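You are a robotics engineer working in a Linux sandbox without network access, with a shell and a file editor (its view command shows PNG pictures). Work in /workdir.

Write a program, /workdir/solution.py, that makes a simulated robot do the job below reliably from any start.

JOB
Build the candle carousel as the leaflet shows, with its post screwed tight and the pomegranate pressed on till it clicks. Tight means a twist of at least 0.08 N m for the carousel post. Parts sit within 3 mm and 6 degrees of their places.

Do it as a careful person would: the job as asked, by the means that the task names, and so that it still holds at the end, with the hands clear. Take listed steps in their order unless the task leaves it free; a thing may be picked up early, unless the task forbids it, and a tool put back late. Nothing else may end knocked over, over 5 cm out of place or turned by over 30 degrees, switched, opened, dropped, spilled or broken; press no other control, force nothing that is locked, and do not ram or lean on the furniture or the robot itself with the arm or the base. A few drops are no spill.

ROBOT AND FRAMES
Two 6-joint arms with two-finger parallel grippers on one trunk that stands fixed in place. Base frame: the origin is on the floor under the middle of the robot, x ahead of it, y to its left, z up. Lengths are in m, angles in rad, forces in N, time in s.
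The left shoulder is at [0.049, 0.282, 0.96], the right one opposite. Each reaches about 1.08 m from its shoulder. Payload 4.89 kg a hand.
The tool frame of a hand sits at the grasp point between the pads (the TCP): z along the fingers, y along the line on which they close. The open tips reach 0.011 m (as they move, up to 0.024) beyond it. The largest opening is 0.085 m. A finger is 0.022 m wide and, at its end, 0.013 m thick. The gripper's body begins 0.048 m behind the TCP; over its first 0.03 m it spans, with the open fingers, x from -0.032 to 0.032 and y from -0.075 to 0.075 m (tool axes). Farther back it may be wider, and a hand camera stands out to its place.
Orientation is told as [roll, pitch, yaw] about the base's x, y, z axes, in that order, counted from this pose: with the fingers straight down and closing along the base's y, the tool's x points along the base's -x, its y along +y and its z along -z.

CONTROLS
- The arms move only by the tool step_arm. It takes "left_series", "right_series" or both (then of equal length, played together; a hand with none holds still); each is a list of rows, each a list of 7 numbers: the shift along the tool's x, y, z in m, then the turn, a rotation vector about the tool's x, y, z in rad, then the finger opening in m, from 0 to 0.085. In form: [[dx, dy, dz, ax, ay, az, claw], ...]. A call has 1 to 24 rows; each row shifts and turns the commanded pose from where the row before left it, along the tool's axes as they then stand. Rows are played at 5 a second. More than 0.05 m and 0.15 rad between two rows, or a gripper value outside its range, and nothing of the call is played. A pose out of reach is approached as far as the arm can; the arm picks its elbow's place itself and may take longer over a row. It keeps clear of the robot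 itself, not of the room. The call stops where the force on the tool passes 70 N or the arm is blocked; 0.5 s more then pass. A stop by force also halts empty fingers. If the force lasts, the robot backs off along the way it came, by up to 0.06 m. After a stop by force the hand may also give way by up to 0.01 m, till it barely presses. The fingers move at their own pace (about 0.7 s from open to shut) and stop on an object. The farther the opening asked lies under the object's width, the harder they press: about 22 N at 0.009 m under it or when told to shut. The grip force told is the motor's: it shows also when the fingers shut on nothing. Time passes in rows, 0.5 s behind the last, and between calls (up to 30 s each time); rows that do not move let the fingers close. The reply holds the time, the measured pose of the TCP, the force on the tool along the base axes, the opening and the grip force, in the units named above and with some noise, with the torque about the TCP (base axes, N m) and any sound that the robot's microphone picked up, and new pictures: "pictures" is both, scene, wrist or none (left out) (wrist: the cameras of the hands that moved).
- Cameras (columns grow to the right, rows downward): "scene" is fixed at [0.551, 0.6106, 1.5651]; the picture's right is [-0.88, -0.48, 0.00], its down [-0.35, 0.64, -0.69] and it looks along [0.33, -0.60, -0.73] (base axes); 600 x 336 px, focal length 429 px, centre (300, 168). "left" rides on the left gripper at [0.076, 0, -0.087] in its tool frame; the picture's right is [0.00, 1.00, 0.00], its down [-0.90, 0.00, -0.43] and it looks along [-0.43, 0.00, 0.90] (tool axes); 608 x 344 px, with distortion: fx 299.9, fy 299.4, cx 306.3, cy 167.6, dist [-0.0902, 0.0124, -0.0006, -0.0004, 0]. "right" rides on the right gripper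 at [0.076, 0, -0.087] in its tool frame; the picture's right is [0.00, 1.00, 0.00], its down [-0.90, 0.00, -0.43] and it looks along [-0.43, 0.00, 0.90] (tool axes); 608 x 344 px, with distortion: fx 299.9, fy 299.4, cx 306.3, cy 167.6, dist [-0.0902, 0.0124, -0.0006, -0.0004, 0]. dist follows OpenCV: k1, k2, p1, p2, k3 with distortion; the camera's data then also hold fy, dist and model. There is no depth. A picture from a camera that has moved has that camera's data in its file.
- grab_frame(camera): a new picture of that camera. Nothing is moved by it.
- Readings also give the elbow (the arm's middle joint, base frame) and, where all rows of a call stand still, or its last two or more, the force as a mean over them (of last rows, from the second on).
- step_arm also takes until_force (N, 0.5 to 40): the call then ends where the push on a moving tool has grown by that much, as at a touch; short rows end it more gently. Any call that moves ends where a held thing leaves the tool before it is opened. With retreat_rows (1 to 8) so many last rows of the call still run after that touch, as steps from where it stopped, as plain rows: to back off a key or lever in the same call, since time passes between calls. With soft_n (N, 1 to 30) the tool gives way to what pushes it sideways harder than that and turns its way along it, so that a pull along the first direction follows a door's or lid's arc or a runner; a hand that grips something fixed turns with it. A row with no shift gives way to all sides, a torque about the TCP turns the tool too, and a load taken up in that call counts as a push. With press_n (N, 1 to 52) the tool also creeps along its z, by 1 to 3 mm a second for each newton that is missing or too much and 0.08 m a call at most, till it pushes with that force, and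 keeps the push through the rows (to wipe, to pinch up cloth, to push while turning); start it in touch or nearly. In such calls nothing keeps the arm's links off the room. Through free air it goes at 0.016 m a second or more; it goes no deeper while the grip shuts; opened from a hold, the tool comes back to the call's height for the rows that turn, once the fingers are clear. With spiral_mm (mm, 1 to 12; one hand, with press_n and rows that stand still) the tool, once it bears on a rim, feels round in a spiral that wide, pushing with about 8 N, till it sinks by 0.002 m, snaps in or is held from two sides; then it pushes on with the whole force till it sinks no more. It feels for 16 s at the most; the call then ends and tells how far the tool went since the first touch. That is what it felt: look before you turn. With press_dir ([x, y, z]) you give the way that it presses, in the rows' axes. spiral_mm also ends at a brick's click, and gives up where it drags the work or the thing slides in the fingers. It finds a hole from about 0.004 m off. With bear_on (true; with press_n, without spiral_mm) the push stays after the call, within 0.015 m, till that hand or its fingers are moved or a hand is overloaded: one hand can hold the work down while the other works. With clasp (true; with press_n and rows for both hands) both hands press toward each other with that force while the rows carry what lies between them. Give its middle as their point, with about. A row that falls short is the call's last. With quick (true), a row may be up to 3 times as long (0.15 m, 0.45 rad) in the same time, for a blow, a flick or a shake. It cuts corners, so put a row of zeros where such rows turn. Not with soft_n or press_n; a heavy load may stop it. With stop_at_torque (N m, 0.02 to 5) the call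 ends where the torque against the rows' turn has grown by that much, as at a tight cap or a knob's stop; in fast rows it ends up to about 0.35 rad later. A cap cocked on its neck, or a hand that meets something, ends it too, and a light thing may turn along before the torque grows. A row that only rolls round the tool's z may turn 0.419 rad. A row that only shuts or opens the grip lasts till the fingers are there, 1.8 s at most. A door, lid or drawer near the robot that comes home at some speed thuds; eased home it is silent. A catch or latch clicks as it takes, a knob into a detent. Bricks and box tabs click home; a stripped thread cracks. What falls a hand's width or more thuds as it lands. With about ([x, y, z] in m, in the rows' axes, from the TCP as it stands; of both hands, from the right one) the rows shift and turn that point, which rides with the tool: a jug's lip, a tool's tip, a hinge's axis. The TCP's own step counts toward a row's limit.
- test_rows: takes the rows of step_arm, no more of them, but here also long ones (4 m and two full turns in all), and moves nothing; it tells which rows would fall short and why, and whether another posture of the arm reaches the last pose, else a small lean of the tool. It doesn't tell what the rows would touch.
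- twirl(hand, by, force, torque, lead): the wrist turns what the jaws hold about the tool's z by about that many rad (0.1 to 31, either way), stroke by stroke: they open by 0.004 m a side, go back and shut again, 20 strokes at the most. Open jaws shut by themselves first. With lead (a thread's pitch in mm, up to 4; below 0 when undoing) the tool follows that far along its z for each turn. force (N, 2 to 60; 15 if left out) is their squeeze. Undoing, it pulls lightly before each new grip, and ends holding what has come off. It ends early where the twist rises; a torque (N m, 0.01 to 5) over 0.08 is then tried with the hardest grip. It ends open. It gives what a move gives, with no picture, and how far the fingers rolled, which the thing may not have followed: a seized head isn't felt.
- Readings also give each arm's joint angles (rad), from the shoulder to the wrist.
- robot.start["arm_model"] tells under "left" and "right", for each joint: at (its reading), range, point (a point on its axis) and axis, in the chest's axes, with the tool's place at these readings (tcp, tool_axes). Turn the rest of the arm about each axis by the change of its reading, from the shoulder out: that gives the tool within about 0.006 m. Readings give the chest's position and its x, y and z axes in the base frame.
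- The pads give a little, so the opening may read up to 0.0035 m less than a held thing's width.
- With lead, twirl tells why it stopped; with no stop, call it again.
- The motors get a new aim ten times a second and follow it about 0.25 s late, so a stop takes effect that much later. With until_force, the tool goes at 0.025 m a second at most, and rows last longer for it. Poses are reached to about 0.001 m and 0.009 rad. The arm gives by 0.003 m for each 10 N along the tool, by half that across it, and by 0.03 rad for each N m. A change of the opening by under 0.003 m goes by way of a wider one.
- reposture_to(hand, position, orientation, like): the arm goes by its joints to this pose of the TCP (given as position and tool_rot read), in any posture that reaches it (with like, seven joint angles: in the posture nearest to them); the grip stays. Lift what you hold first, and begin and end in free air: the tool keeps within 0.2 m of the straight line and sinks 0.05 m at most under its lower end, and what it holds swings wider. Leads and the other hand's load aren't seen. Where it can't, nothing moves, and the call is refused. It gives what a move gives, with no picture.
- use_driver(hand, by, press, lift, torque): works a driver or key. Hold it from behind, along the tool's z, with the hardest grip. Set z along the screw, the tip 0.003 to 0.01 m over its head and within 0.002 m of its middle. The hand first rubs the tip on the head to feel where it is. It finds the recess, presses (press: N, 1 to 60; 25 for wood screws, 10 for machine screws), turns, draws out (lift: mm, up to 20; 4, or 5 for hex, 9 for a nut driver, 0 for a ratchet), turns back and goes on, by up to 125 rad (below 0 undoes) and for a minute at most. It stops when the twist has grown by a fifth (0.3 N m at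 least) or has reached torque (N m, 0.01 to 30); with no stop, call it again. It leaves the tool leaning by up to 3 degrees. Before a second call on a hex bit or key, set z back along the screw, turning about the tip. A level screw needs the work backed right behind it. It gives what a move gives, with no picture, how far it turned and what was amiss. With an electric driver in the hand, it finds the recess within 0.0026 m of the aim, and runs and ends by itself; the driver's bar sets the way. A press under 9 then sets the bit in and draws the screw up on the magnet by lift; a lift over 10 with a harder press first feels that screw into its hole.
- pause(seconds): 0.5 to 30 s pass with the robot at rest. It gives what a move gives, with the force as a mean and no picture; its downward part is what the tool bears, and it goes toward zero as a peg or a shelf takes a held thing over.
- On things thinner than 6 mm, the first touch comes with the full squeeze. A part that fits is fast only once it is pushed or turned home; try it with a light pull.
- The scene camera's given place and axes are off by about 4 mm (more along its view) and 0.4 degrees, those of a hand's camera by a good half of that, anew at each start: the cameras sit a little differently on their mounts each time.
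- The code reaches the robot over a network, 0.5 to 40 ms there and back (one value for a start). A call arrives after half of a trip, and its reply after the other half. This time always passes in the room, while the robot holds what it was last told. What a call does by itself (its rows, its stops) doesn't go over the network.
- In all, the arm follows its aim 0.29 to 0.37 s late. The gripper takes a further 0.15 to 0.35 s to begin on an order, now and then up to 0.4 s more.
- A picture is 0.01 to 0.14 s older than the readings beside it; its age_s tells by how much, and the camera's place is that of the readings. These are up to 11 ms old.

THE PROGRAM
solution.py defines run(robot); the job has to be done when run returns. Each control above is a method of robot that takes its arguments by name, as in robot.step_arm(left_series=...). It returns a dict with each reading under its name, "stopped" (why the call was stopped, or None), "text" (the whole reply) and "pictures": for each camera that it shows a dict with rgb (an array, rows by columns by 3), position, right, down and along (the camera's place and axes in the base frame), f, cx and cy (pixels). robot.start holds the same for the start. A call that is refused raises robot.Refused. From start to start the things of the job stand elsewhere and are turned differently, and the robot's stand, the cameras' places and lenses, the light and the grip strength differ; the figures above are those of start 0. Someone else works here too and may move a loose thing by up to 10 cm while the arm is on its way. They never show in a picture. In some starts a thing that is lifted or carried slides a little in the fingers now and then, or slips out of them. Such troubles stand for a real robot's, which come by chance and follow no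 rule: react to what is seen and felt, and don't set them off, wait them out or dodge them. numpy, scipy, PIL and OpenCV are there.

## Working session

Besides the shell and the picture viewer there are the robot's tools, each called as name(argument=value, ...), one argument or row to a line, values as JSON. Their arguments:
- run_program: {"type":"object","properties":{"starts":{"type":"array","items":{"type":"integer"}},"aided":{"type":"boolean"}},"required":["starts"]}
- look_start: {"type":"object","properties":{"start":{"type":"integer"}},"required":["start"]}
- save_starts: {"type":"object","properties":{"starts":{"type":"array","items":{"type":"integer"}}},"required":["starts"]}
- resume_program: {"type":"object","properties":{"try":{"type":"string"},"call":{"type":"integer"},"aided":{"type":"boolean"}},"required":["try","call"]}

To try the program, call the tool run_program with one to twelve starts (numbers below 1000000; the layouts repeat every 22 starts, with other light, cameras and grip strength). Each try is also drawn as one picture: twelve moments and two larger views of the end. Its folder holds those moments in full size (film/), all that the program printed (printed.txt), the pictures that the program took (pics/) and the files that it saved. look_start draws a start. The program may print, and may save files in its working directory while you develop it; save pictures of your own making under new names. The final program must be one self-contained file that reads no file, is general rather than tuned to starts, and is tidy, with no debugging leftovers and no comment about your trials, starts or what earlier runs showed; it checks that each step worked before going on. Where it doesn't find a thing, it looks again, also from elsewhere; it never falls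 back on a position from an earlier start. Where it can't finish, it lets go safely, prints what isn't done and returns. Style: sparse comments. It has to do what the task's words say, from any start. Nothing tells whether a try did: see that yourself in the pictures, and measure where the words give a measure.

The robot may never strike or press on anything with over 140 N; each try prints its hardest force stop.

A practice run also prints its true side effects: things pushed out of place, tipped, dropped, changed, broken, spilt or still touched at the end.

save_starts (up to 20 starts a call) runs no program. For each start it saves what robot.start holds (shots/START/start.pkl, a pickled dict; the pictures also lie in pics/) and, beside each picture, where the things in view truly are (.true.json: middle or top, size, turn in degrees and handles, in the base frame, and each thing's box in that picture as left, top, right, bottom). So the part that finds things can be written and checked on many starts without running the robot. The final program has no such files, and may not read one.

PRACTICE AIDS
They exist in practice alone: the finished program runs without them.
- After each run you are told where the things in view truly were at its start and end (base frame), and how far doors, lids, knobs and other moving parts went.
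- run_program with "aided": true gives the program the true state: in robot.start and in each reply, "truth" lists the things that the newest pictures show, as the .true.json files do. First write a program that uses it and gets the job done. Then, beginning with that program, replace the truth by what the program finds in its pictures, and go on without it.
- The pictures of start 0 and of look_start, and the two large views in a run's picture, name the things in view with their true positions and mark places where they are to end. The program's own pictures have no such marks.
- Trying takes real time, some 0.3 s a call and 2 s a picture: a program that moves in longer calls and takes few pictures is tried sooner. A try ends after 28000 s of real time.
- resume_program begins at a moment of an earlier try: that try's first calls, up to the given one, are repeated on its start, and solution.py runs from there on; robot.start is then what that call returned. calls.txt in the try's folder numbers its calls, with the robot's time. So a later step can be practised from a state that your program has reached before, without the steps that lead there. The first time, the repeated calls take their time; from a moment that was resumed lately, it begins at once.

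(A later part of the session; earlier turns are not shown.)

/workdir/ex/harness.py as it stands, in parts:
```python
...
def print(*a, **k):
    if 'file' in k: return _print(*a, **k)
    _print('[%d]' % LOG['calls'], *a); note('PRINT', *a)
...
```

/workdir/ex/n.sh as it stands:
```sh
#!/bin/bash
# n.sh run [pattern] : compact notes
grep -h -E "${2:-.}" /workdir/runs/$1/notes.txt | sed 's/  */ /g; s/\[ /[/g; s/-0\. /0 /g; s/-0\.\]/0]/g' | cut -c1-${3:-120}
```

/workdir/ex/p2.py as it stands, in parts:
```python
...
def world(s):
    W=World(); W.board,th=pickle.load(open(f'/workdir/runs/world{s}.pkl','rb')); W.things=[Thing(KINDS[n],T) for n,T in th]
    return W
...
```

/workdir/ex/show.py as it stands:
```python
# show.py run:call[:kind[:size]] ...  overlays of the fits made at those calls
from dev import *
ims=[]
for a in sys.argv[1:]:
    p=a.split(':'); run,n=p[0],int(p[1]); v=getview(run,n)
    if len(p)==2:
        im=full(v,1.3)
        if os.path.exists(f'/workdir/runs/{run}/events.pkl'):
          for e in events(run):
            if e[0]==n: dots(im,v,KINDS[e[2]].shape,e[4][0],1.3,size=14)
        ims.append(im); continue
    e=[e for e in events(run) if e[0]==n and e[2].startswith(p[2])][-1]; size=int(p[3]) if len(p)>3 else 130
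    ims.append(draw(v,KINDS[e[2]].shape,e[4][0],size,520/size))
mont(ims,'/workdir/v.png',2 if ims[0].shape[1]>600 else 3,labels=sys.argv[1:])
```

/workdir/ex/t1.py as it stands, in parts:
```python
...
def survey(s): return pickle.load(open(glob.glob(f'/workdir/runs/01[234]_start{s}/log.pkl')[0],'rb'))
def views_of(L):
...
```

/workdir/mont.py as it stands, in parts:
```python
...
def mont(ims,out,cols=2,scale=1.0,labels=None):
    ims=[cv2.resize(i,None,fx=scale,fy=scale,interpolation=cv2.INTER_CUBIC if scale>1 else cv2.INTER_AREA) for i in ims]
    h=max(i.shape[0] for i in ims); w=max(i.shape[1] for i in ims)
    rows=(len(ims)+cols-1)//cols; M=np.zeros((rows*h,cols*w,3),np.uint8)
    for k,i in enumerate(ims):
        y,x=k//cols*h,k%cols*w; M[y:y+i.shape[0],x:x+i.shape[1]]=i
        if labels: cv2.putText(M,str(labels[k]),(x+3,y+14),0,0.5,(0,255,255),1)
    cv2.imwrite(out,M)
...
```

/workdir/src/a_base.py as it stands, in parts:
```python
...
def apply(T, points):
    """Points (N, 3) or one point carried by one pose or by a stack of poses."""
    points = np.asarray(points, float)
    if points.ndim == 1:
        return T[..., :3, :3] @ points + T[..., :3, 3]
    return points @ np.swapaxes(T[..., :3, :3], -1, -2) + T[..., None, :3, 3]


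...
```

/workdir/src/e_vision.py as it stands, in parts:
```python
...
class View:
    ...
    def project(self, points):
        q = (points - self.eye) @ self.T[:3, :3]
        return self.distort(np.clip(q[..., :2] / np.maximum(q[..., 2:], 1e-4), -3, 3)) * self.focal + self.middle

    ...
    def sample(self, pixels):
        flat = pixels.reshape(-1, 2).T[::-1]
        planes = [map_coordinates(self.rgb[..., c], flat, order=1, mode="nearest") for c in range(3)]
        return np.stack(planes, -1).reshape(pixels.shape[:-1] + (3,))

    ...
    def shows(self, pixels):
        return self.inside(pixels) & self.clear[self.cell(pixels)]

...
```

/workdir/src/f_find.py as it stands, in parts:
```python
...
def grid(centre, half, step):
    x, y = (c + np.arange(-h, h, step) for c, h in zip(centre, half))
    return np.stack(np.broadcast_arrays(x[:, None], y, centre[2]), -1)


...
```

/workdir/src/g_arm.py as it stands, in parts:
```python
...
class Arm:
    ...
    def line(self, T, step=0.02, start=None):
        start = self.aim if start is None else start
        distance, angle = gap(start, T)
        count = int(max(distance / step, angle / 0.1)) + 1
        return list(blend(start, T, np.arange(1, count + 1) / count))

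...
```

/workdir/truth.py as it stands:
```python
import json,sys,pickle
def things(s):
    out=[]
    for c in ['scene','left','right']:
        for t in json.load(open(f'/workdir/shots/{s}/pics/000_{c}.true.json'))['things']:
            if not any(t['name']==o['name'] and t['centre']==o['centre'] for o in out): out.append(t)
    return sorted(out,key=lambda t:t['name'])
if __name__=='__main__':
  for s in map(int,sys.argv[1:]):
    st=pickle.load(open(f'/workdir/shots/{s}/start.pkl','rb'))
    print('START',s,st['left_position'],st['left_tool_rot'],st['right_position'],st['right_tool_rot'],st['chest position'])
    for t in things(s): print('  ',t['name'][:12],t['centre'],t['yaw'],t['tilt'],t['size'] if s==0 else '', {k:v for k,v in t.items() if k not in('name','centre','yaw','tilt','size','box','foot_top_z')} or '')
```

```bash
cd /workdir; for s in 0 2 7 9 18 21; do echo == $s; ex/n.sh 018_start$s "track hub" | awk '{printf "%s %s %s/%s; ", $1,substr($4,1,1),$5,$7} END {print ""}'; done; cd ex; python show.py 018_start21:181:hub:170 018_start21:183:hub:170 018_start7:222:hub:170 018_start7:224:hub:170 018_start18:269:hub:170 018_start18:271:hub:170
```

```text
== 0
[144] T 0.91/160; [153] T 0.94/138; [154] T 0.94/129; [162] T 0.81/71; [170] T 0.92/87; [185] T 0.86/61; [194] F 0.55/7; [195] T 0.69/10; [197] T 0.84/96; [199] T 0.65/12; [200] F 0.46/7; [215] T 0.58/8; [216] T 0.71/10; [281] T 0.69/10; [282] T 0.69/11; [296] T 0.68/36; [297] T 0.82/78; [307] T 0.85/61; [315] T 0.81/37; [322] F 0.51/17; [323] T 0.60/22; [324] T 0.58/60; [325] F 0.53/19; [327] T 0.64/23; [341] F 0.52/55; 
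== 2
[216] T 0.92/178; [226] T 0.90/90; [234] T 0.90/63; [272] T 0.88/69; [281] F 0.56/42; [289] T 0.87/104; [291] T 0.80/20; [300] T 0.85/39; [307] T 0.82/65; [313] T 0.84/53; [324] T 0.70/13; [325] F 0.57/10; [327] F 0.55/10; [329] F 0.56/9; [331] F 0.50/9; [343] F 0.48/7; 
== 7
[119] T 0.93/164; [131] T 0.95/132; [140] T 0.92/71; [149] T 0.91/113; [158] T 0.88/69; [169] T 0.87/13; [170] T 0.81/100; [171] T 0.66/10; [173] T 0.86/97; [175] T 0.75/12; [190] T 0.84/112; [191] T 0.84/12; [192] T 0.84/106; [193] T 0.80/12; [194] T 0.85/106; [206] T 0.91/102; [213] T 0.86/48; [220] T 0.77/12; [221] F 0.36/4; [223] F 0.50/9; [225] F 0.36/5; [227] F 0.42/9; [241] F 0.50/6; 
== 9
[134] T 0.88/136; [142] T 0.95/135; [143] T 0.83/118; [152] T 0.91/84; [159] T 0.94/73; [168] T 0.60/40; [169] T 0.84/91; [180] T 0.82/9; [181] F 0.51/6; [183] T 0.66/10; [185] T 0.80/96; [186] T 0.76/10; [198] T 0.89/81; [199] T 0.92/75; [208] T 0.84/59; [219] T 0.63/10; [220] F 0.48/7; [222] T 0.62/8; [223] F 0.55/7; [225] F 0.55/9; [237] T 0.69/10; [238] T 0.73/12; [239] F 0.32/5; 
== 18
[116] T 0.93/169; [125] T 0.95/133; [134] T 0.82/74; [145] T 0.88/82; [146] T 0.88/69; [148] T 0.81/80; [150] T 0.87/71; [152] T 0.83/81; [164] T 0.89/117; [173] T 0.93/74; [182] F 0.57/13; [183] T 0.85/92; [192] T 0.80/44; [203] T 0.78/13; [212] T 0.72/37; [223] T 0.83/61; [244] T 0.88/58; [267] T 0.67/9; [268] F 0.45/7; [270] F 0.46/5; [272] F 0.51/8; [274] F 0.43/6; 
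== 21
[118] T 0.90/172; [126] T 0.93/148; [133] T 0.89/77; [144] T 0.87/77; [152] T 0.74/51; [162] T 0.88/106; [168] T 0.90/75; [177] T 0.84/12; [178] T 0.63/8; [179] T 0.83/15; [180] F 0.43/7; [182] F 0.48/9; [194] F 0.50/8; [195] F 0.53/7; [197] F 0.51/10; Traceback (most recent call last):
  File "/workdir/ex/show.py", line 12, in <module>
    e=[e for e in events(run) if e[0]==n and e[2].startswith(p[2])][-1]; size=int(p[3]) if len(p)>3 else 130
      ~~~~~~~~~~~~~~~~~~~~~~~~~~~~~~~~~~~~~~~~~~~~~~~~~~~~~~~~~~~~~^^^^
IndexError: list index out of range
```

View /workdir/v.png

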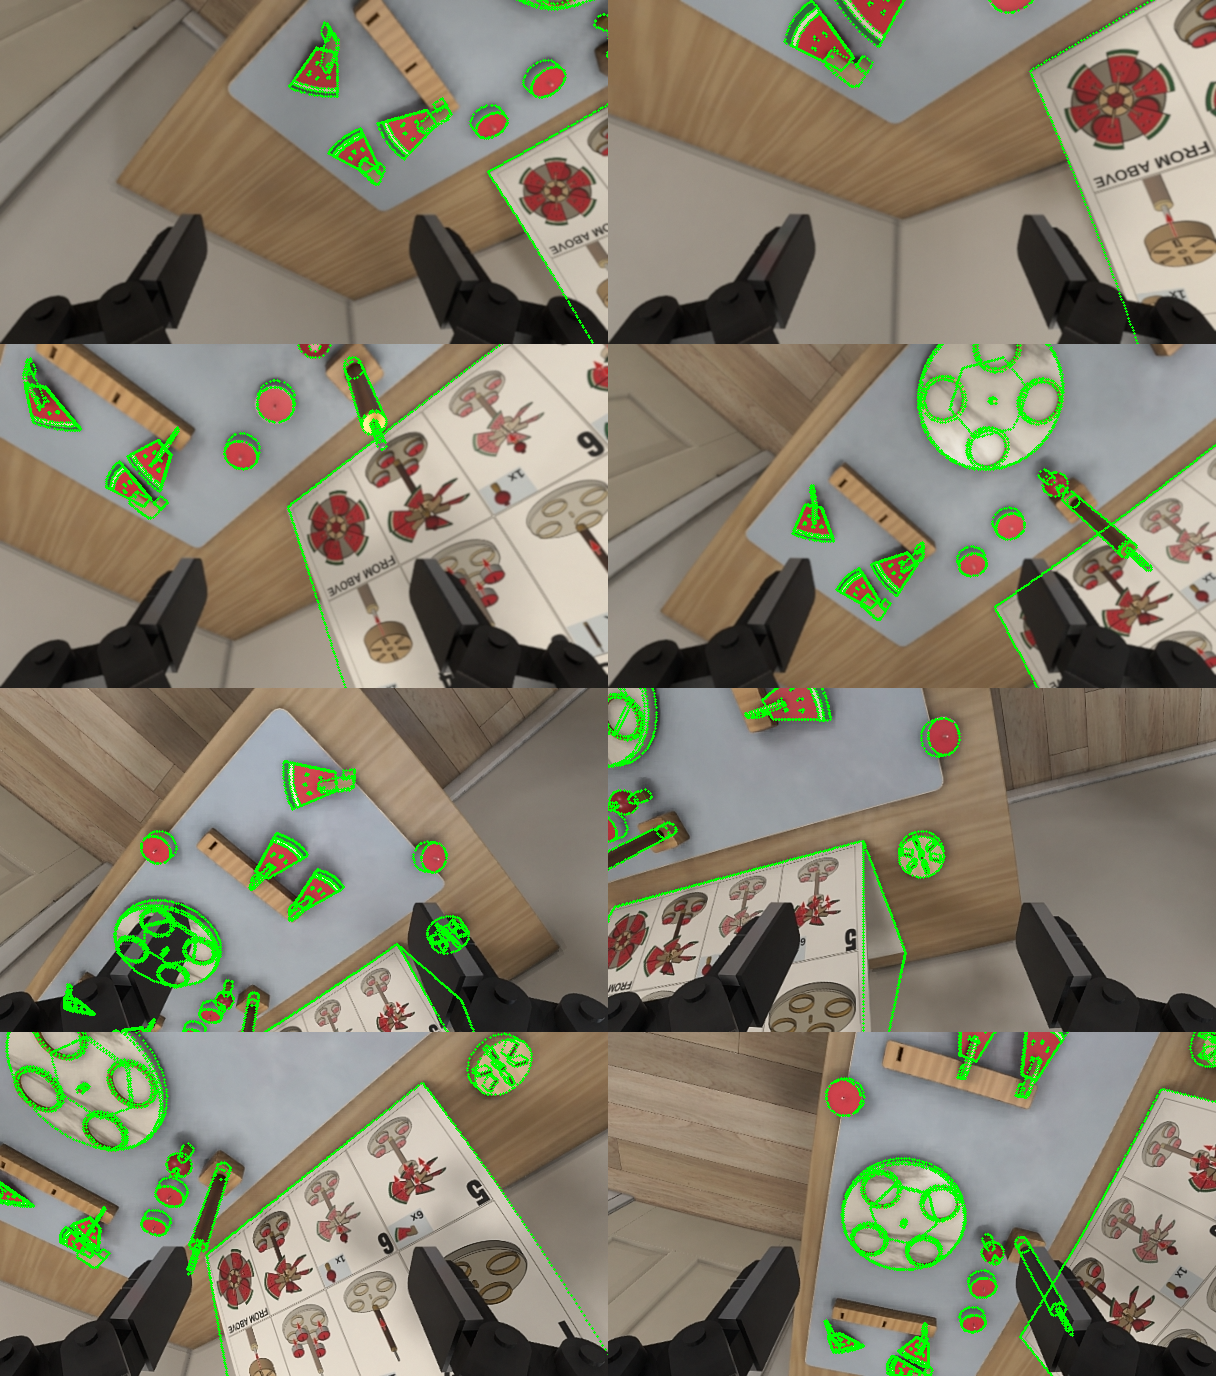

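```bash
cd /workdir/ex; python show.py 018_start21:180 018_start21:182 018_start7:221 018_start7:223 018_start18:268 018_start0:341 && python -c "
import cv2; im=cv2.imread('/workdir/v.png'); print(im.shape)"
```

```text
(1341, 1580, 3)
```

View /workdir/v.png

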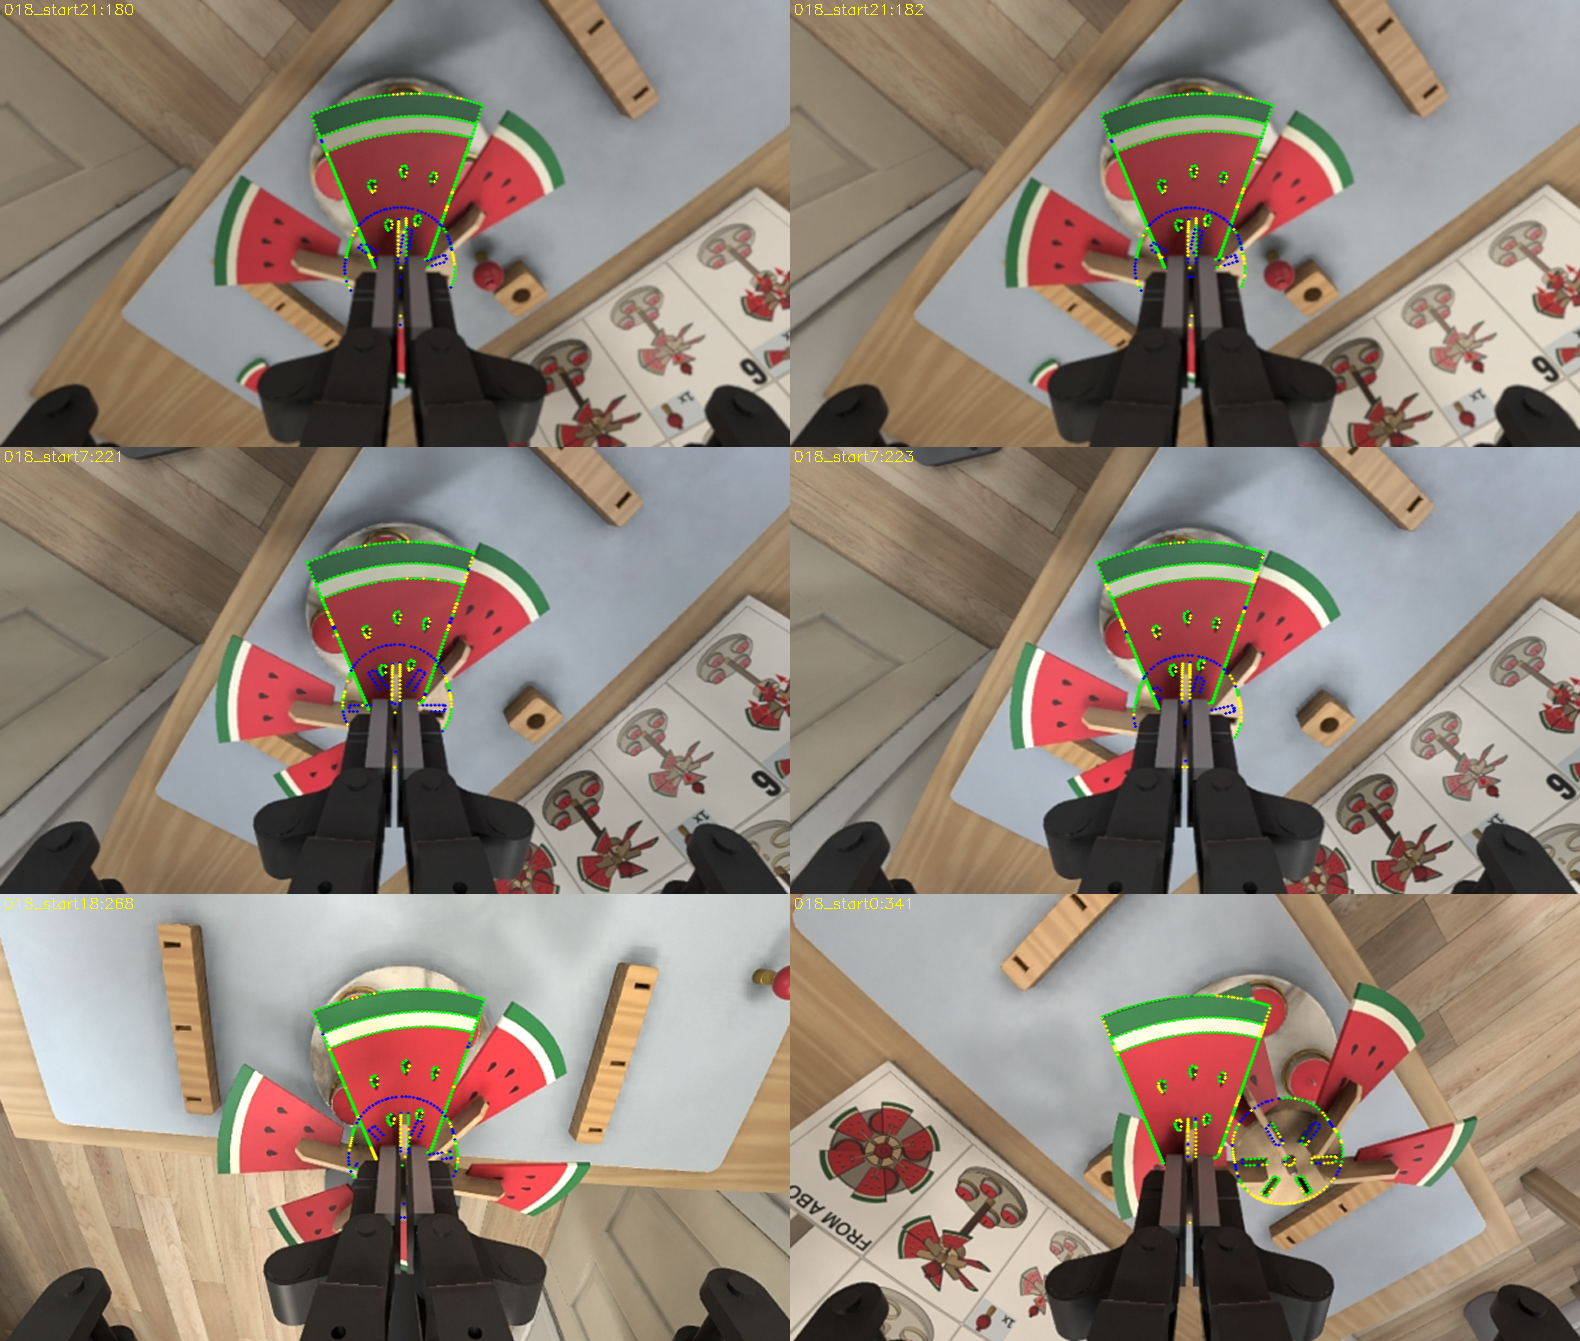

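```bash
cd /workdir; ex/n.sh 018_start2 | awk -F'[][]' '$2>=0 && $2<=275' | grep -v -E "track foot True|sits tealight True" | cut -c1-110; sed -n '116,122p' runs/018_start7/moves.txt | cut -c1-200; ex/n.sh 018_start7 | awk -F'[][]' '$2>=119 && $2<=124'; sed -n '234,242p' runs/018_start2/moves.txt | cut -c1-220
```

```text
[10] take post [0.895 0.03 0.817] tilt 0 left set 0 grip 1 pitch -15 skew 0.0 lean 15
[11] refit post True offset 0.3 tilt 0
[17] load 0.75 0.75 mm [0 0.1 0. ] deg [0 0 0.]
[18] load 0.76 0.71 mm [1. 0 0.] deg [0 0 0.]
[28] insert post True calls 10 end mm [0.1 1.4 5.4] deg [0. 0. 0.3]
[30] sits post True 0.83 n 128 mm [-1. 0.2 0.5] deg [0 -0.2 -1.6]
[41] sits post True 0.70 n 89 mm [1.4 -0.4 -0.3] deg [0.2 0.5 -0.3]
[41] take tealight [0.761 -0.085 0.747] tilt 0 left set 0 grip 2 pitch -10 skew 0.0 lean 10
[42] refit tealight True offset 0.3 tilt 0
[48] load 0.93 0.93 mm [-0.1 0 0 ] deg [0 0. 0.]
[49] load 0.93 0.93 mm [0. 0. 0] deg [0 0. 0.]
[55] insert tealight True calls 6 end mm [0.9 0.3 0. ] deg [0.3 0. 0.1]
[57] take tealight [0.881 0.095 0.747] tilt 0 left set 0 grip 2 pitch -10 skew 0.0 lean 10
[58] refit tealight True offset 0.1 tilt 0
[64] load 0.97 0.92 mm [2.8 0. 0. ] deg [0. 0 0]
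[65] load 0.97 0.92 mm [0. 0. 0.] deg [0 0 0.]
[126] insert tealight False calls 61 end mm [-1.3 3.2 12.5] deg [-0.4 0.4 0.2]
[127] PRINT the tealight didn't go in
[127] PRINT a tealight slipped out of the fingers
[127] look_around ['tealight'] 1
[128] found tealight [0.696 -0.006 0.765] tilt 0 merit 1.03
[128] take tealight [0.696 -0.006 0.765] tilt 0 left set 0 grip 4 pitch 10 skew 0.0 lean 10
[129] refit tealight True offset 0.8 tilt 0
[135] load 0.84 0.83 mm [0.4 0.1 0 ] deg [0. 0. 0.]
[136] load 0.85 0.87 mm [0. 0.1 0 ] deg [0 0. 0]
[158] insert tealight True calls 22 end mm [0.4 0.2 -0.1] deg [0.1 -0.4 -0.1]
[160] take tealight [0.919 -0.161 0.747] tilt 0 right set 0 grip 2 pitch -10 skew 0.0 lean 10
[162] refit tealight True offset 0.6 tilt 0
[171] load 0.95 0.92 mm [-0.2 0. 0 ] deg [0. 0. 0]
[172] load 0.87 0.87 mm [0. 0. 0] deg [0. 0. 0]
[178] insert tealight True calls 6 end mm [0 0.9 0. ] deg [0.3 0.1 0.1]
[180] take tealight [0.806 -0.302 0.747] tilt 0 right set 0 grip 4 pitch 10 skew 0.0 lean 10
[181] refit tealight True offset 0.9 tilt 0
[189] load 0.83 0.84 mm [-0.2 0 0 ] deg [0. 0. 0.]
[190] load 0.83 0.85 mm [0. 0 0] deg [0 0. 0]
[196] insert tealight True calls 6 end mm [-0.3 -0.3 -0.2] deg [0.3 -0.2 0. ]
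[198] take hub [0.774 0.347 0.748] tilt 0 left set 0 grip 2 pitch 0 skew 0.0 lean 0
[200] refit hub True offset 0.1 tilt 0
[208] load 0.85 0.82 mm [0 0.1 0. ] deg [0. 0 0]
[208] track post True 0.79 n 89 mm [0.7 -0.4 0 ] deg [0 0 0.3]
[209] load 0.85 0.81 mm [0 0 0.] deg [0. 0 0]
[214] insert hub True calls 5 end mm [0.1 -0.6 -0.3] deg [0.2 0.2 -0.1]
[216] track hub True 0.92 n 178 mm [-0.1 -0.3 0. ] deg [0. -0.1 0.4]
[216] sits hub True 0.93 n 163 mm [-0.1 0.3 -0.2] deg [-0.6 0.9 0. ]
[216] take vane [0.732 0.158 0.749] tilt 27 left set 0 grip 44 pitch 15 skew 0.0 lean 23
[218] refit vane True offset 1.6 tilt 28
[226] load 0.94 mm [0.4 0.4 -1.5] deg [-0.1 0.5 0. ]
[226] track hub True 0.90 n 90 mm [0.1 -0.1 0 ] deg [0 0.1 -0.1]
[227] load 0.92 mm [-0.1 0.1 0.1] deg [-0.1 -0.2 -0.1]
[232] insert vane True calls 5 end mm [1.2 0.2 1. ] deg [0.1 -0.3 0.1]
[234] track hub True 0.90 n 63 mm [-0.8 0.1 0. ] deg [0 0 -0.6]
[234] sits vane True 0.93 n 237 mm [1. -0.2 -1.9] deg [-2.4 2.8 0.3]
[234] take vane [0.612 0.17 0.742] tilt 40 left set 0 grip 36 pitch 0 skew 0.0 lean 40
[235] refit vane True offset 3.0 tilt 41
[240] heard: thud
[241] heard: thud
[241] PRINT the left hand didn't get there: stopped in row 1 (left hand): the held thing left the tool; the co
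[241] PRINT a vane slipped out of the fingers
[241] look_around ['vane'] 1
[264] take vane [0.893 -0.068 0.749] tilt 26 right set 0 grip 44 pitch 15 skew 0.0 lean 23
[265] refit vane True offset 1.2 tilt 28
[272] load 0.92 mm [-0.1 0.5 0.1] deg [-0.1 0. -0.1]
[272] track hub True 0.88 n 69 mm [-0.8 0.7 0 ] deg [0. 0. 0]
[273] load 0.89 mm [0. 0.1 0 ] deg [-0.1 0.1 -0.1]
116 step_arm left 6 {'until_force': 2} t 401.0 [0.7317, 0.0313, 0.9347] F [0.6, -0.1, 0.8] w 0.0559 
117 step_arm left 22 {'until_force': 8} t 406.3 [0.7305, 0.0309, 0.9062] F [0.2, 0.4, 0.9] w 0.0559 stopped in row 22 (left hand): the force on the tool changed by as much as was asked; the commanded 
118 step_arm left 2 {} t 407.5 [0.7305, 0.0308, 0.9062] F [0.1, 0.6, 1.0] w 0.0617 
119 step_arm left 7 {'pictures': 'wrist'} t 409.5 [0.7305, 0.0314, 0.9606] F [0.5, -0.4, -0.1] w 0.0617 
120 step_arm left 11 {} t 413.1 [0.4398, 0.2884, 1.0792] F [-0.6, -0.2, -0.1] w 0.0617 
121 step_arm right 16 {'pictures': 'wrist'} t 417.0 [0.9231, -0.1055, 0.8236] F [-0.3, 0.1, -0.1] w 0.0152 
122 step_arm right 3 {'pictures': 'wrist'} t 418.4 [0.924, -0.1014, 0.8331] F [0.8, -0.5, -0.3] w 0.0152 
[119] track hub True 0.93 n 164 mm [-0.9 0.1 0 ] deg [0 -0.1 -0.5]
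[119] sits hub True 0.92 n 163 mm [0.6 -0.4 -0.4] deg [0.3 0.6 0.1]
[119] take vane [0.906 -0.071 0.748] tilt 27 right set 0 grip 36 pitch 0 skew 0.0 lean 27
[121] PRINT the right hand didn't get there: it fell short
[121] take vane [0.906 -0.071 0.748] tilt 27 right set 0 grip 36 pitch 0 skew 0.0 lean 27
[122] refit vane True offset 0.6 tilt 27
234 step_arm left 7 {'pictures': 'wrist'} t 594.0 [0.7207, 0.0335, 0.9876] F [0.3, 0.8, -0.2] w 0.008 
235 step_arm left 20 {'pictures': 'wrist'} t 600.2 [0.554, 0.1826, 0.8124] F [0.5, -0.9, 0.1] w 0.0148 
236 step_arm left 6 {'until_force': 4} t 602.4 [0.5677, 0.1717, 0.7912] F [-0.2, -0.1, 0.4] w 0.0148 
237 step_arm left 9 {'until_force': 3} t 604.8 [0.584, 0.1618, 0.7688] F [-0.2, -0.2, -0.5] w 0.0148 
238 step_arm left 2 {} t 606.2 [0.584, 0.1618, 0.7688] F [-0.1, 0.0, -0.2] w 0.0023 
239 step_arm left 3 {'until_force': 12} t 607.5 [0.584, 0.162, 0.7771] F [-0.4, 0.5, -0.8] w 0.0023 
240 step_arm left 2 {} t 608.5 [0.5679, 0.1717, 0.7995] F [-0.5, -0.3, 0.4] w 0.0039  heard: thud
241 step_arm left 15 {'pictures': 'wrist'} t 609.9 [0.5695, 0.1725, 0.7983] F [1.3, 0.4, -0.6] w 0.0 stopped in row 1 (left hand): the held thing left the tool; the commanded pose is now the measured one heard: thud
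242 step_arm left 10 {'pictures': 'wrist'} t 612.6 [0.5459, 0.1505, 0.8737] F [-0.3, 0.6, 0.3] w 0.0 
```

```bash
cd /workdir; awk '$1>=57 && $1<=100' runs/018_start2/moves.txt | sed 's/step_arm //; s/until_force/uf/; s/stopped in row/STOP/; s/ (left hand).*changed.*//' | cut -c1-110; cd ex; python show.py 018_start2:49:tea:170 018_start2:65:tea:170 018_start2:136:tea:170
```

```text
57 left 7 {'pictures': 'wrist'} t 260.3 [0.6816, 0.0674, 0.8419] F [-1.3, 0.5, -0.4] w 0.0434 
58 left 15 {'pictures': 'wrist'} t 268.5 [0.8698, 0.1015, 0.8228] F [0.2, -0.2, 0.0] w 0.0515 
59 left 5 {'uf': 4} t 270.5 [0.8749, 0.0996, 0.7992] F [0.1, 0.3, 0.6] w 0.0515 
60 left 9 {'uf': 3} t 272.9 [0.8795, 0.0972, 0.7701] F [0.8, -0.3, 0.2] w 0.0515 
61 left 2 {} t 274.4 [0.8795, 0.0972, 0.7703] F [-0.3, 0.2, 0.3] w 0.0373 
62 left 2 {'uf': 12} t 275.4 [0.8793, 0.0976, 0.7763] F [-0.2, 0.1, -0.4] w 0.0373 
63 left 2 {} t 276.4 [0.8738, 0.1001, 0.8055] F [-0.5, -1.1, -0.4] w 0.0373 
64 left 18 {'pictures': 'wrist'} t 282.9 [0.6894, -0.0549, 0.821] F [0.7, 0.7, -1.1] w 0.0373 
65 left 5 {'pictures': 'wrist'} t 285.5 [0.695, -0.005, 0.8224] F [-1.4, -0.8, 0.1] w 0.0373 
66 left 8 {'uf': 3} t 287.9 [0.6944, -0.0052, 0.7974] F [-0.2, 0.0, -0.4] w 0.0373 STOP 7
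67 left 2 {} t 288.9 [0.6946, -0.0044, 0.8014] F [1.1, 0.0, -0.2] w 0.0373 
68 left 4 {'uf': 3} t 290.4 [0.6901, -0.0049, 0.8002] F [0.2, 0.2, -0.3] w 0.0373 
69 left 4 {'uf': 3} t 291.8 [0.6901, -0.006, 0.799] F [0.3, -0.2, -0.2] w 0.0373 
70 left 4 {'uf': 3} t 293.2 [0.6895, -0.005, 0.8013] F [-0.3, 0.5, -0.5] w 0.0278 STOP 4
71 left 1 {} t 294.0 [0.6896, -0.0049, 0.8013] F [0.8, -0.2, -0.5] w 0.0278 
72 left 4 {'uf': 3} t 295.4 [0.6884, -0.005, 0.799] F [-0.6, -0.2, 0.7] w 0.0278 
73 left 4 {'uf': 3} t 296.9 [0.6907, -0.0051, 0.8] F [0.0, -0.2, 0.1] w 0.0278 
74 left 4 {'uf': 3} t 298.3 [0.6893, -0.005, 0.7992] F [-1.0, -0.2, 0.1] w 0.0278 
75 left 4 {'uf': 3} t 299.7 [0.6895, -0.0042, 0.7991] F [0.0, 1.0, 0.8] w 0.0278 
76 left 6 {'uf': 2} t 300.9 [0.6894, -0.0048, 0.7978] F [0.0, 0.0, 0.2] w 0.0278 STOP 4
77 left 1 {} t 301.8 [0.6892, -0.0058, 0.8011] F [0.6, 0.4, 0.0] w 0.0278 
78 left 4 {'uf': 3} t 303.2 [0.6915, -0.0059, 0.799] F [-0.7, 0.3, -0.4] w 0.0278 
79 left 4 {'uf': 3} t 304.6 [0.6907, -0.0058, 0.7987] F [0.4, 0.0, 0.6] w 0.0278 
80 left 4 {'uf': 3} t 306.0 [0.6905, -0.005, 0.799] F [0.5, -0.4, -0.3] w 0.0278 
81 left 4 {'uf': 3} t 307.4 [0.6907, -0.0053, 0.8003] F [0.5, 0.0, 0.1] w 0.0278 
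82 left 6 {'uf': 2} t 308.9 [0.6906, -0.005, 0.7981] F [-0.7, 0.8, -0.5] w 0.0278 STOP 5
83 left 1 {} t 309.7 [0.6917, -0.005, 0.8013] F [-0.2, 0.3, -0.5] w 0.0278 
84 left 4 {'uf': 3} t 311.2 [0.6914, -0.0038, 0.7988] F [0.6, -0.2, 1.4] w 0.0278 
85 left 4 {'uf': 3} t 312.6 [0.6891, -0.0036, 0.7995] F [-1.0, 0.3, 0.0] w 0.0278 
86 left 4 {'uf': 3} t 314.0 [0.6904, -0.0048, 0.7991] F [-0.7, 0.5, -0.7] w 0.0278 
87 left 6 {'uf': 2} t 315.2 [0.6903, -0.005, 0.798] F [0.3, -0.7, -0.1] w 0.0278 STOP 3
88 left 1 {} t 316.1 [0.6904, -0.0051, 0.8012] F [-0.3, -0.5, 0.8] w 0.0278 
89 left 4 {'uf': 3} t 317.5 [0.6904, -0.0066, 0.7992] F [0.3, -0.3, 0.8] w 0.0278 
90 left 6 {'uf': 2} t 318.8 [0.6902, -0.0064, 0.7981] F [0.3, -0.1, 0.4] w 0.0278 STOP 4
91 left 1 {} t 319.7 [0.6903, -0.0068, 0.801] F [0.6, 0.1, -0.8] w 0.0278 
92 left 4 {'uf': 3} t 321.1 [0.6886, -0.0061, 0.7991] F [-0.5, 0.0, -0.5] w 0.0278 
93 left 4 {'uf': 3} t 322.5 [0.6888, -0.005, 0.7991] F [0.2, 0.1, 0.5] w 0.0278 
94 left 6 {'uf': 2} t 323.9 [0.6885, -0.0051, 0.7975] F [-0.4, 0.2, -0.3] w 0.0278 STOP 4
95 left 1 {} t 324.7 [0.6887, -0.0051, 0.8008] F [-1.0, -1.2, -0.1] w 0.0278 
96 left 4 {'uf': 3} t 326.1 [0.6919, -0.0043, 0.799] F [0.8, -0.2, 0.0] w 0.0278 
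97 left 4 {'uf': 3} t 327.5 [0.6923, -0.0054, 0.7994] F [-0.2, -0.3, -0.2] w 0.0278 
98 left 6 {'uf': 2} t 329.2 [0.6922, -0.0056, 0.7981] F [0.2, 0.0, 1.0] w 0.0278 STOP 6
99 left 1 {} t 330.0 [0.692, -0.0054, 0.8012] F [0.3, 0.4, -0.2] w 0.0278 
100 left 4 {'uf': 3} t 331.4 [0.6899, -0.0043, 0.7988] F [0.1, -0.1, -0.9] w 0.0278 
```

View /workdir/v.png

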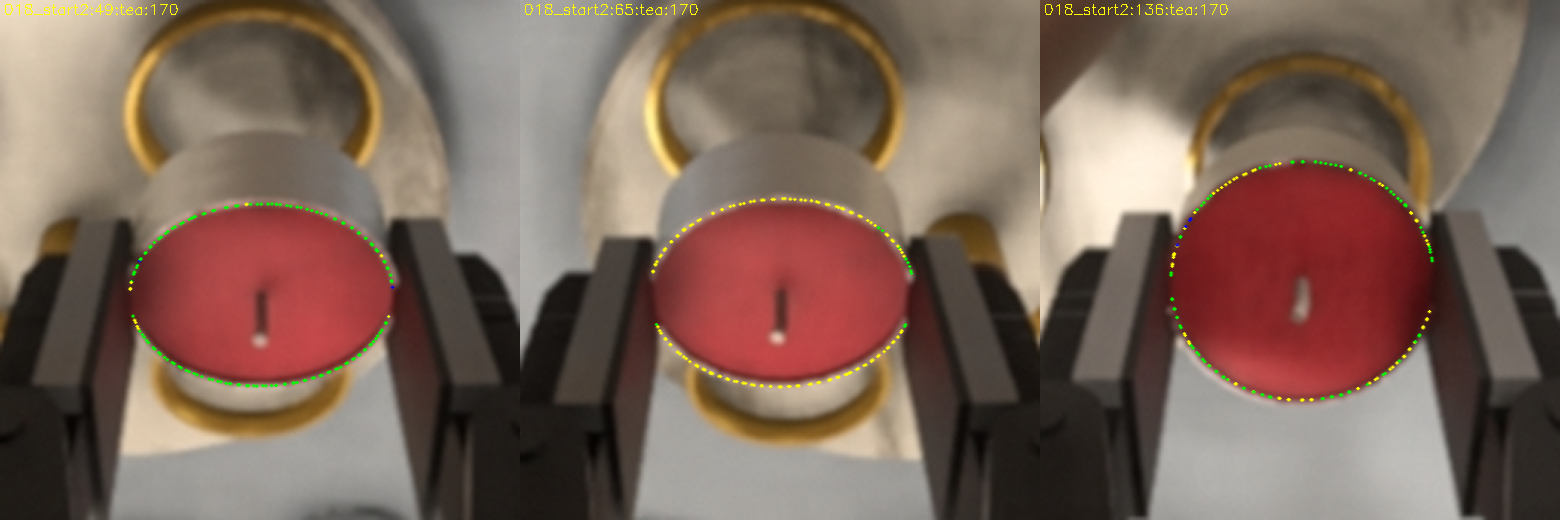

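```bash
cd /workdir; awk '$1>=136 && $1<=158' runs/018_start2/moves.txt | sed 's/step_arm //; s/until_force/uf/; s/stopped in row/STOP/; s/ (left hand).*changed.*//; s/w 0.*3 //' | cut -c1-100; for s in 0 2 7 9 18 21; do ex/n.sh 018_start$s "insert" | awk '{printf "%s%s:%s ", substr($3,1,1),substr($4,1,1),$6} END {print ""}'; done; cd ex; cat > q6.py <<'E'
from t1 import *
from p2 import world
ims=[]
for s in (2,21):
    V=views_of(survey(s)); W=world(s)
    P=apply(W.board,grid((0.1,-0.08,-0.009),(0.4,0.65),0.002).reshape(-1,3)); acc=0;cnt=1e-3
    for v in V:
        px=v.project(P); w=v.shows(px)/np.linalg.norm(P-v.eye,axis=1)**6; acc=acc+v.sample(px)*w[:,None]; cnt=cnt+w
    im=(acc/cnt[:,None]).reshape(400,650,3)[...,::-1].astype(np.uint8).copy()
    for x in (-0.21,-0.18,0.41): cv2.line(im,(0,int((x+0.3)/0.002)),(650,int((x+0.3)/0.002)),(0,255,0),1)
    for y in (-0.62,0.45): cv2.line(im,(int((y+0.73)/0.002),0),(int((y+0.73)/0.002),400),(0,255,0),1)
    ims.append(im)
mont(ims,'/workdir/v.png',2)
E
python q6.py
```

```text
136 left 5 {'pictures': 'wrist'} t 394.3 [0.7706, 0.0644, 0.8219] F [-0.7, -0.3, -0.1] w 0.0378 
137 left 9 {'uf': 3} t 397.1 [0.7714, 0.0664, 0.7949] F [1.2, 0.0, -0.7] w 0.0378 
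138 left 4 {'uf': 3} t 398.5 [0.7698, 0.0651, 0.7949] F [0.6, -0.3, 0.0] w 0.0378 
139 left 4 {'uf': 3} t 400.0 [0.7696, 0.0663, 0.7941] F [0.7, -0.3, -0.3] w 0.0378 
140 left 4 {'uf': 3} t 401.4 [0.7712, 0.0637, 0.7934] F [-0.5, -0.5, 0.2] w 0.0378 
141 left 6 {'uf': 2} t 402.5 [0.7713, 0.0639, 0.7922] F [-0.4, 0.6, 0.6] w 0.0378 STOP 3
142 left 1 {} t 403.3 [0.7711, 0.0642, 0.7965] F [0.3, 0.7, -0.6] w 0.0378 
143 left 4 {'uf': 3} t 404.7 [0.7695, 0.0664, 0.7947] F [-0.4, -0.4, 0.4] w 0.0378 
144 left 4 {'uf': 3} t 406.1 [0.7692, 0.0653, 0.7942] F [-0.1, 0.0, 0.0] w 0.0378 
145 left 4 {'uf': 3} t 407.6 [0.7692, 0.0653, 0.7939] F [-0.3, 0.2, 0.1] w 0.0378 
146 left 4 {'uf': 3} t 409.0 [0.7704, 0.0653, 0.7939] F [-0.7, 0.2, -0.6] w 0.0378 
147 left 6 {'uf': 2} t 410.5 [0.7711, 0.0653, 0.791] F [-1.0, -0.1, 0.0] w 0.0378 STOP 5
148 left 2 {} t 411.5 [0.7713, 0.0652, 0.7964] F [0.4, 0.5, 0.7] w 0.0378 
149 left 4 {'uf': 3} t 412.9 [0.7718, 0.0649, 0.7933] F [0.2, -0.4, 0.1] w 0.0378 
150 left 4 {'uf': 3} t 414.3 [0.7717, 0.0656, 0.794] F [-0.1, 0.1, -0.7] w 0.0378 
151 left 6 {'uf': 2} t 415.9 [0.7716, 0.0656, 0.7911] F [-0.7, 0.7, 0.1] w 0.0378 STOP 5
152 left 2 {} t 417.0 [0.7724, 0.0655, 0.7962] F [0.0, 0.6, 0.5] w 0.0378 
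153 left 4 {'uf': 3} t 418.4 [0.7715, 0.0667, 0.7941] F [0.3, -0.1, 0.1] w 0.0378 
154 left 4 {'uf': 3} t 419.8 [0.7715, 0.0668, 0.7941] F [-0.1, 0.2, -0.3] w 0.0378 
155 left 4 {'uf': 3} t 421.2 [0.7706, 0.0655, 0.7943] F [0.3, -0.2, -0.4] w 0.0378 
156 left 4 {'uf': 3} t 422.7 [0.7695, 0.0657, 0.793] F [-0.1, 0.1, -1.1] w 0.0378 
157 left 6 {'uf': 2} t 424.5 [0.7704, 0.0655, 0.7881] F [0.1, 0.5, 0.5] w 0.0378 
158 left 3 {'uf': 5} t 425.9 [0.7704, 0.0655, 0.7878] F [0.5, -0.4, 0.6] w 0.0378 STOP 3
pT:22 tT:5 tT:6 tT:6 tT:6 hT:6 vT:5 vT:12 vF:62 vT:11 vT:5 
pT:10 tT:6 tF:61 tT:22 tT:6 tT:6 hT:5 vT:5 vT:6 vT:6 vT:3 
pT:6 tT:3 tT:4 tT:6 tT:6 hT:6 vT:6 vT:6 vT:4 
pT:6 tT:3 tT:12 tT:5 tT:6 hT:6 vT:6 vT:6 vT:6 
pT:6 tT:3 tT:3 tT:6 tT:6 hT:4 vT:6 vT:6 vT:6 vT:6 vT:18 
pT:6 tT:6 tT:4 tT:6 tT:6 hT:6 vT:4 vT:5 vT:3 
```

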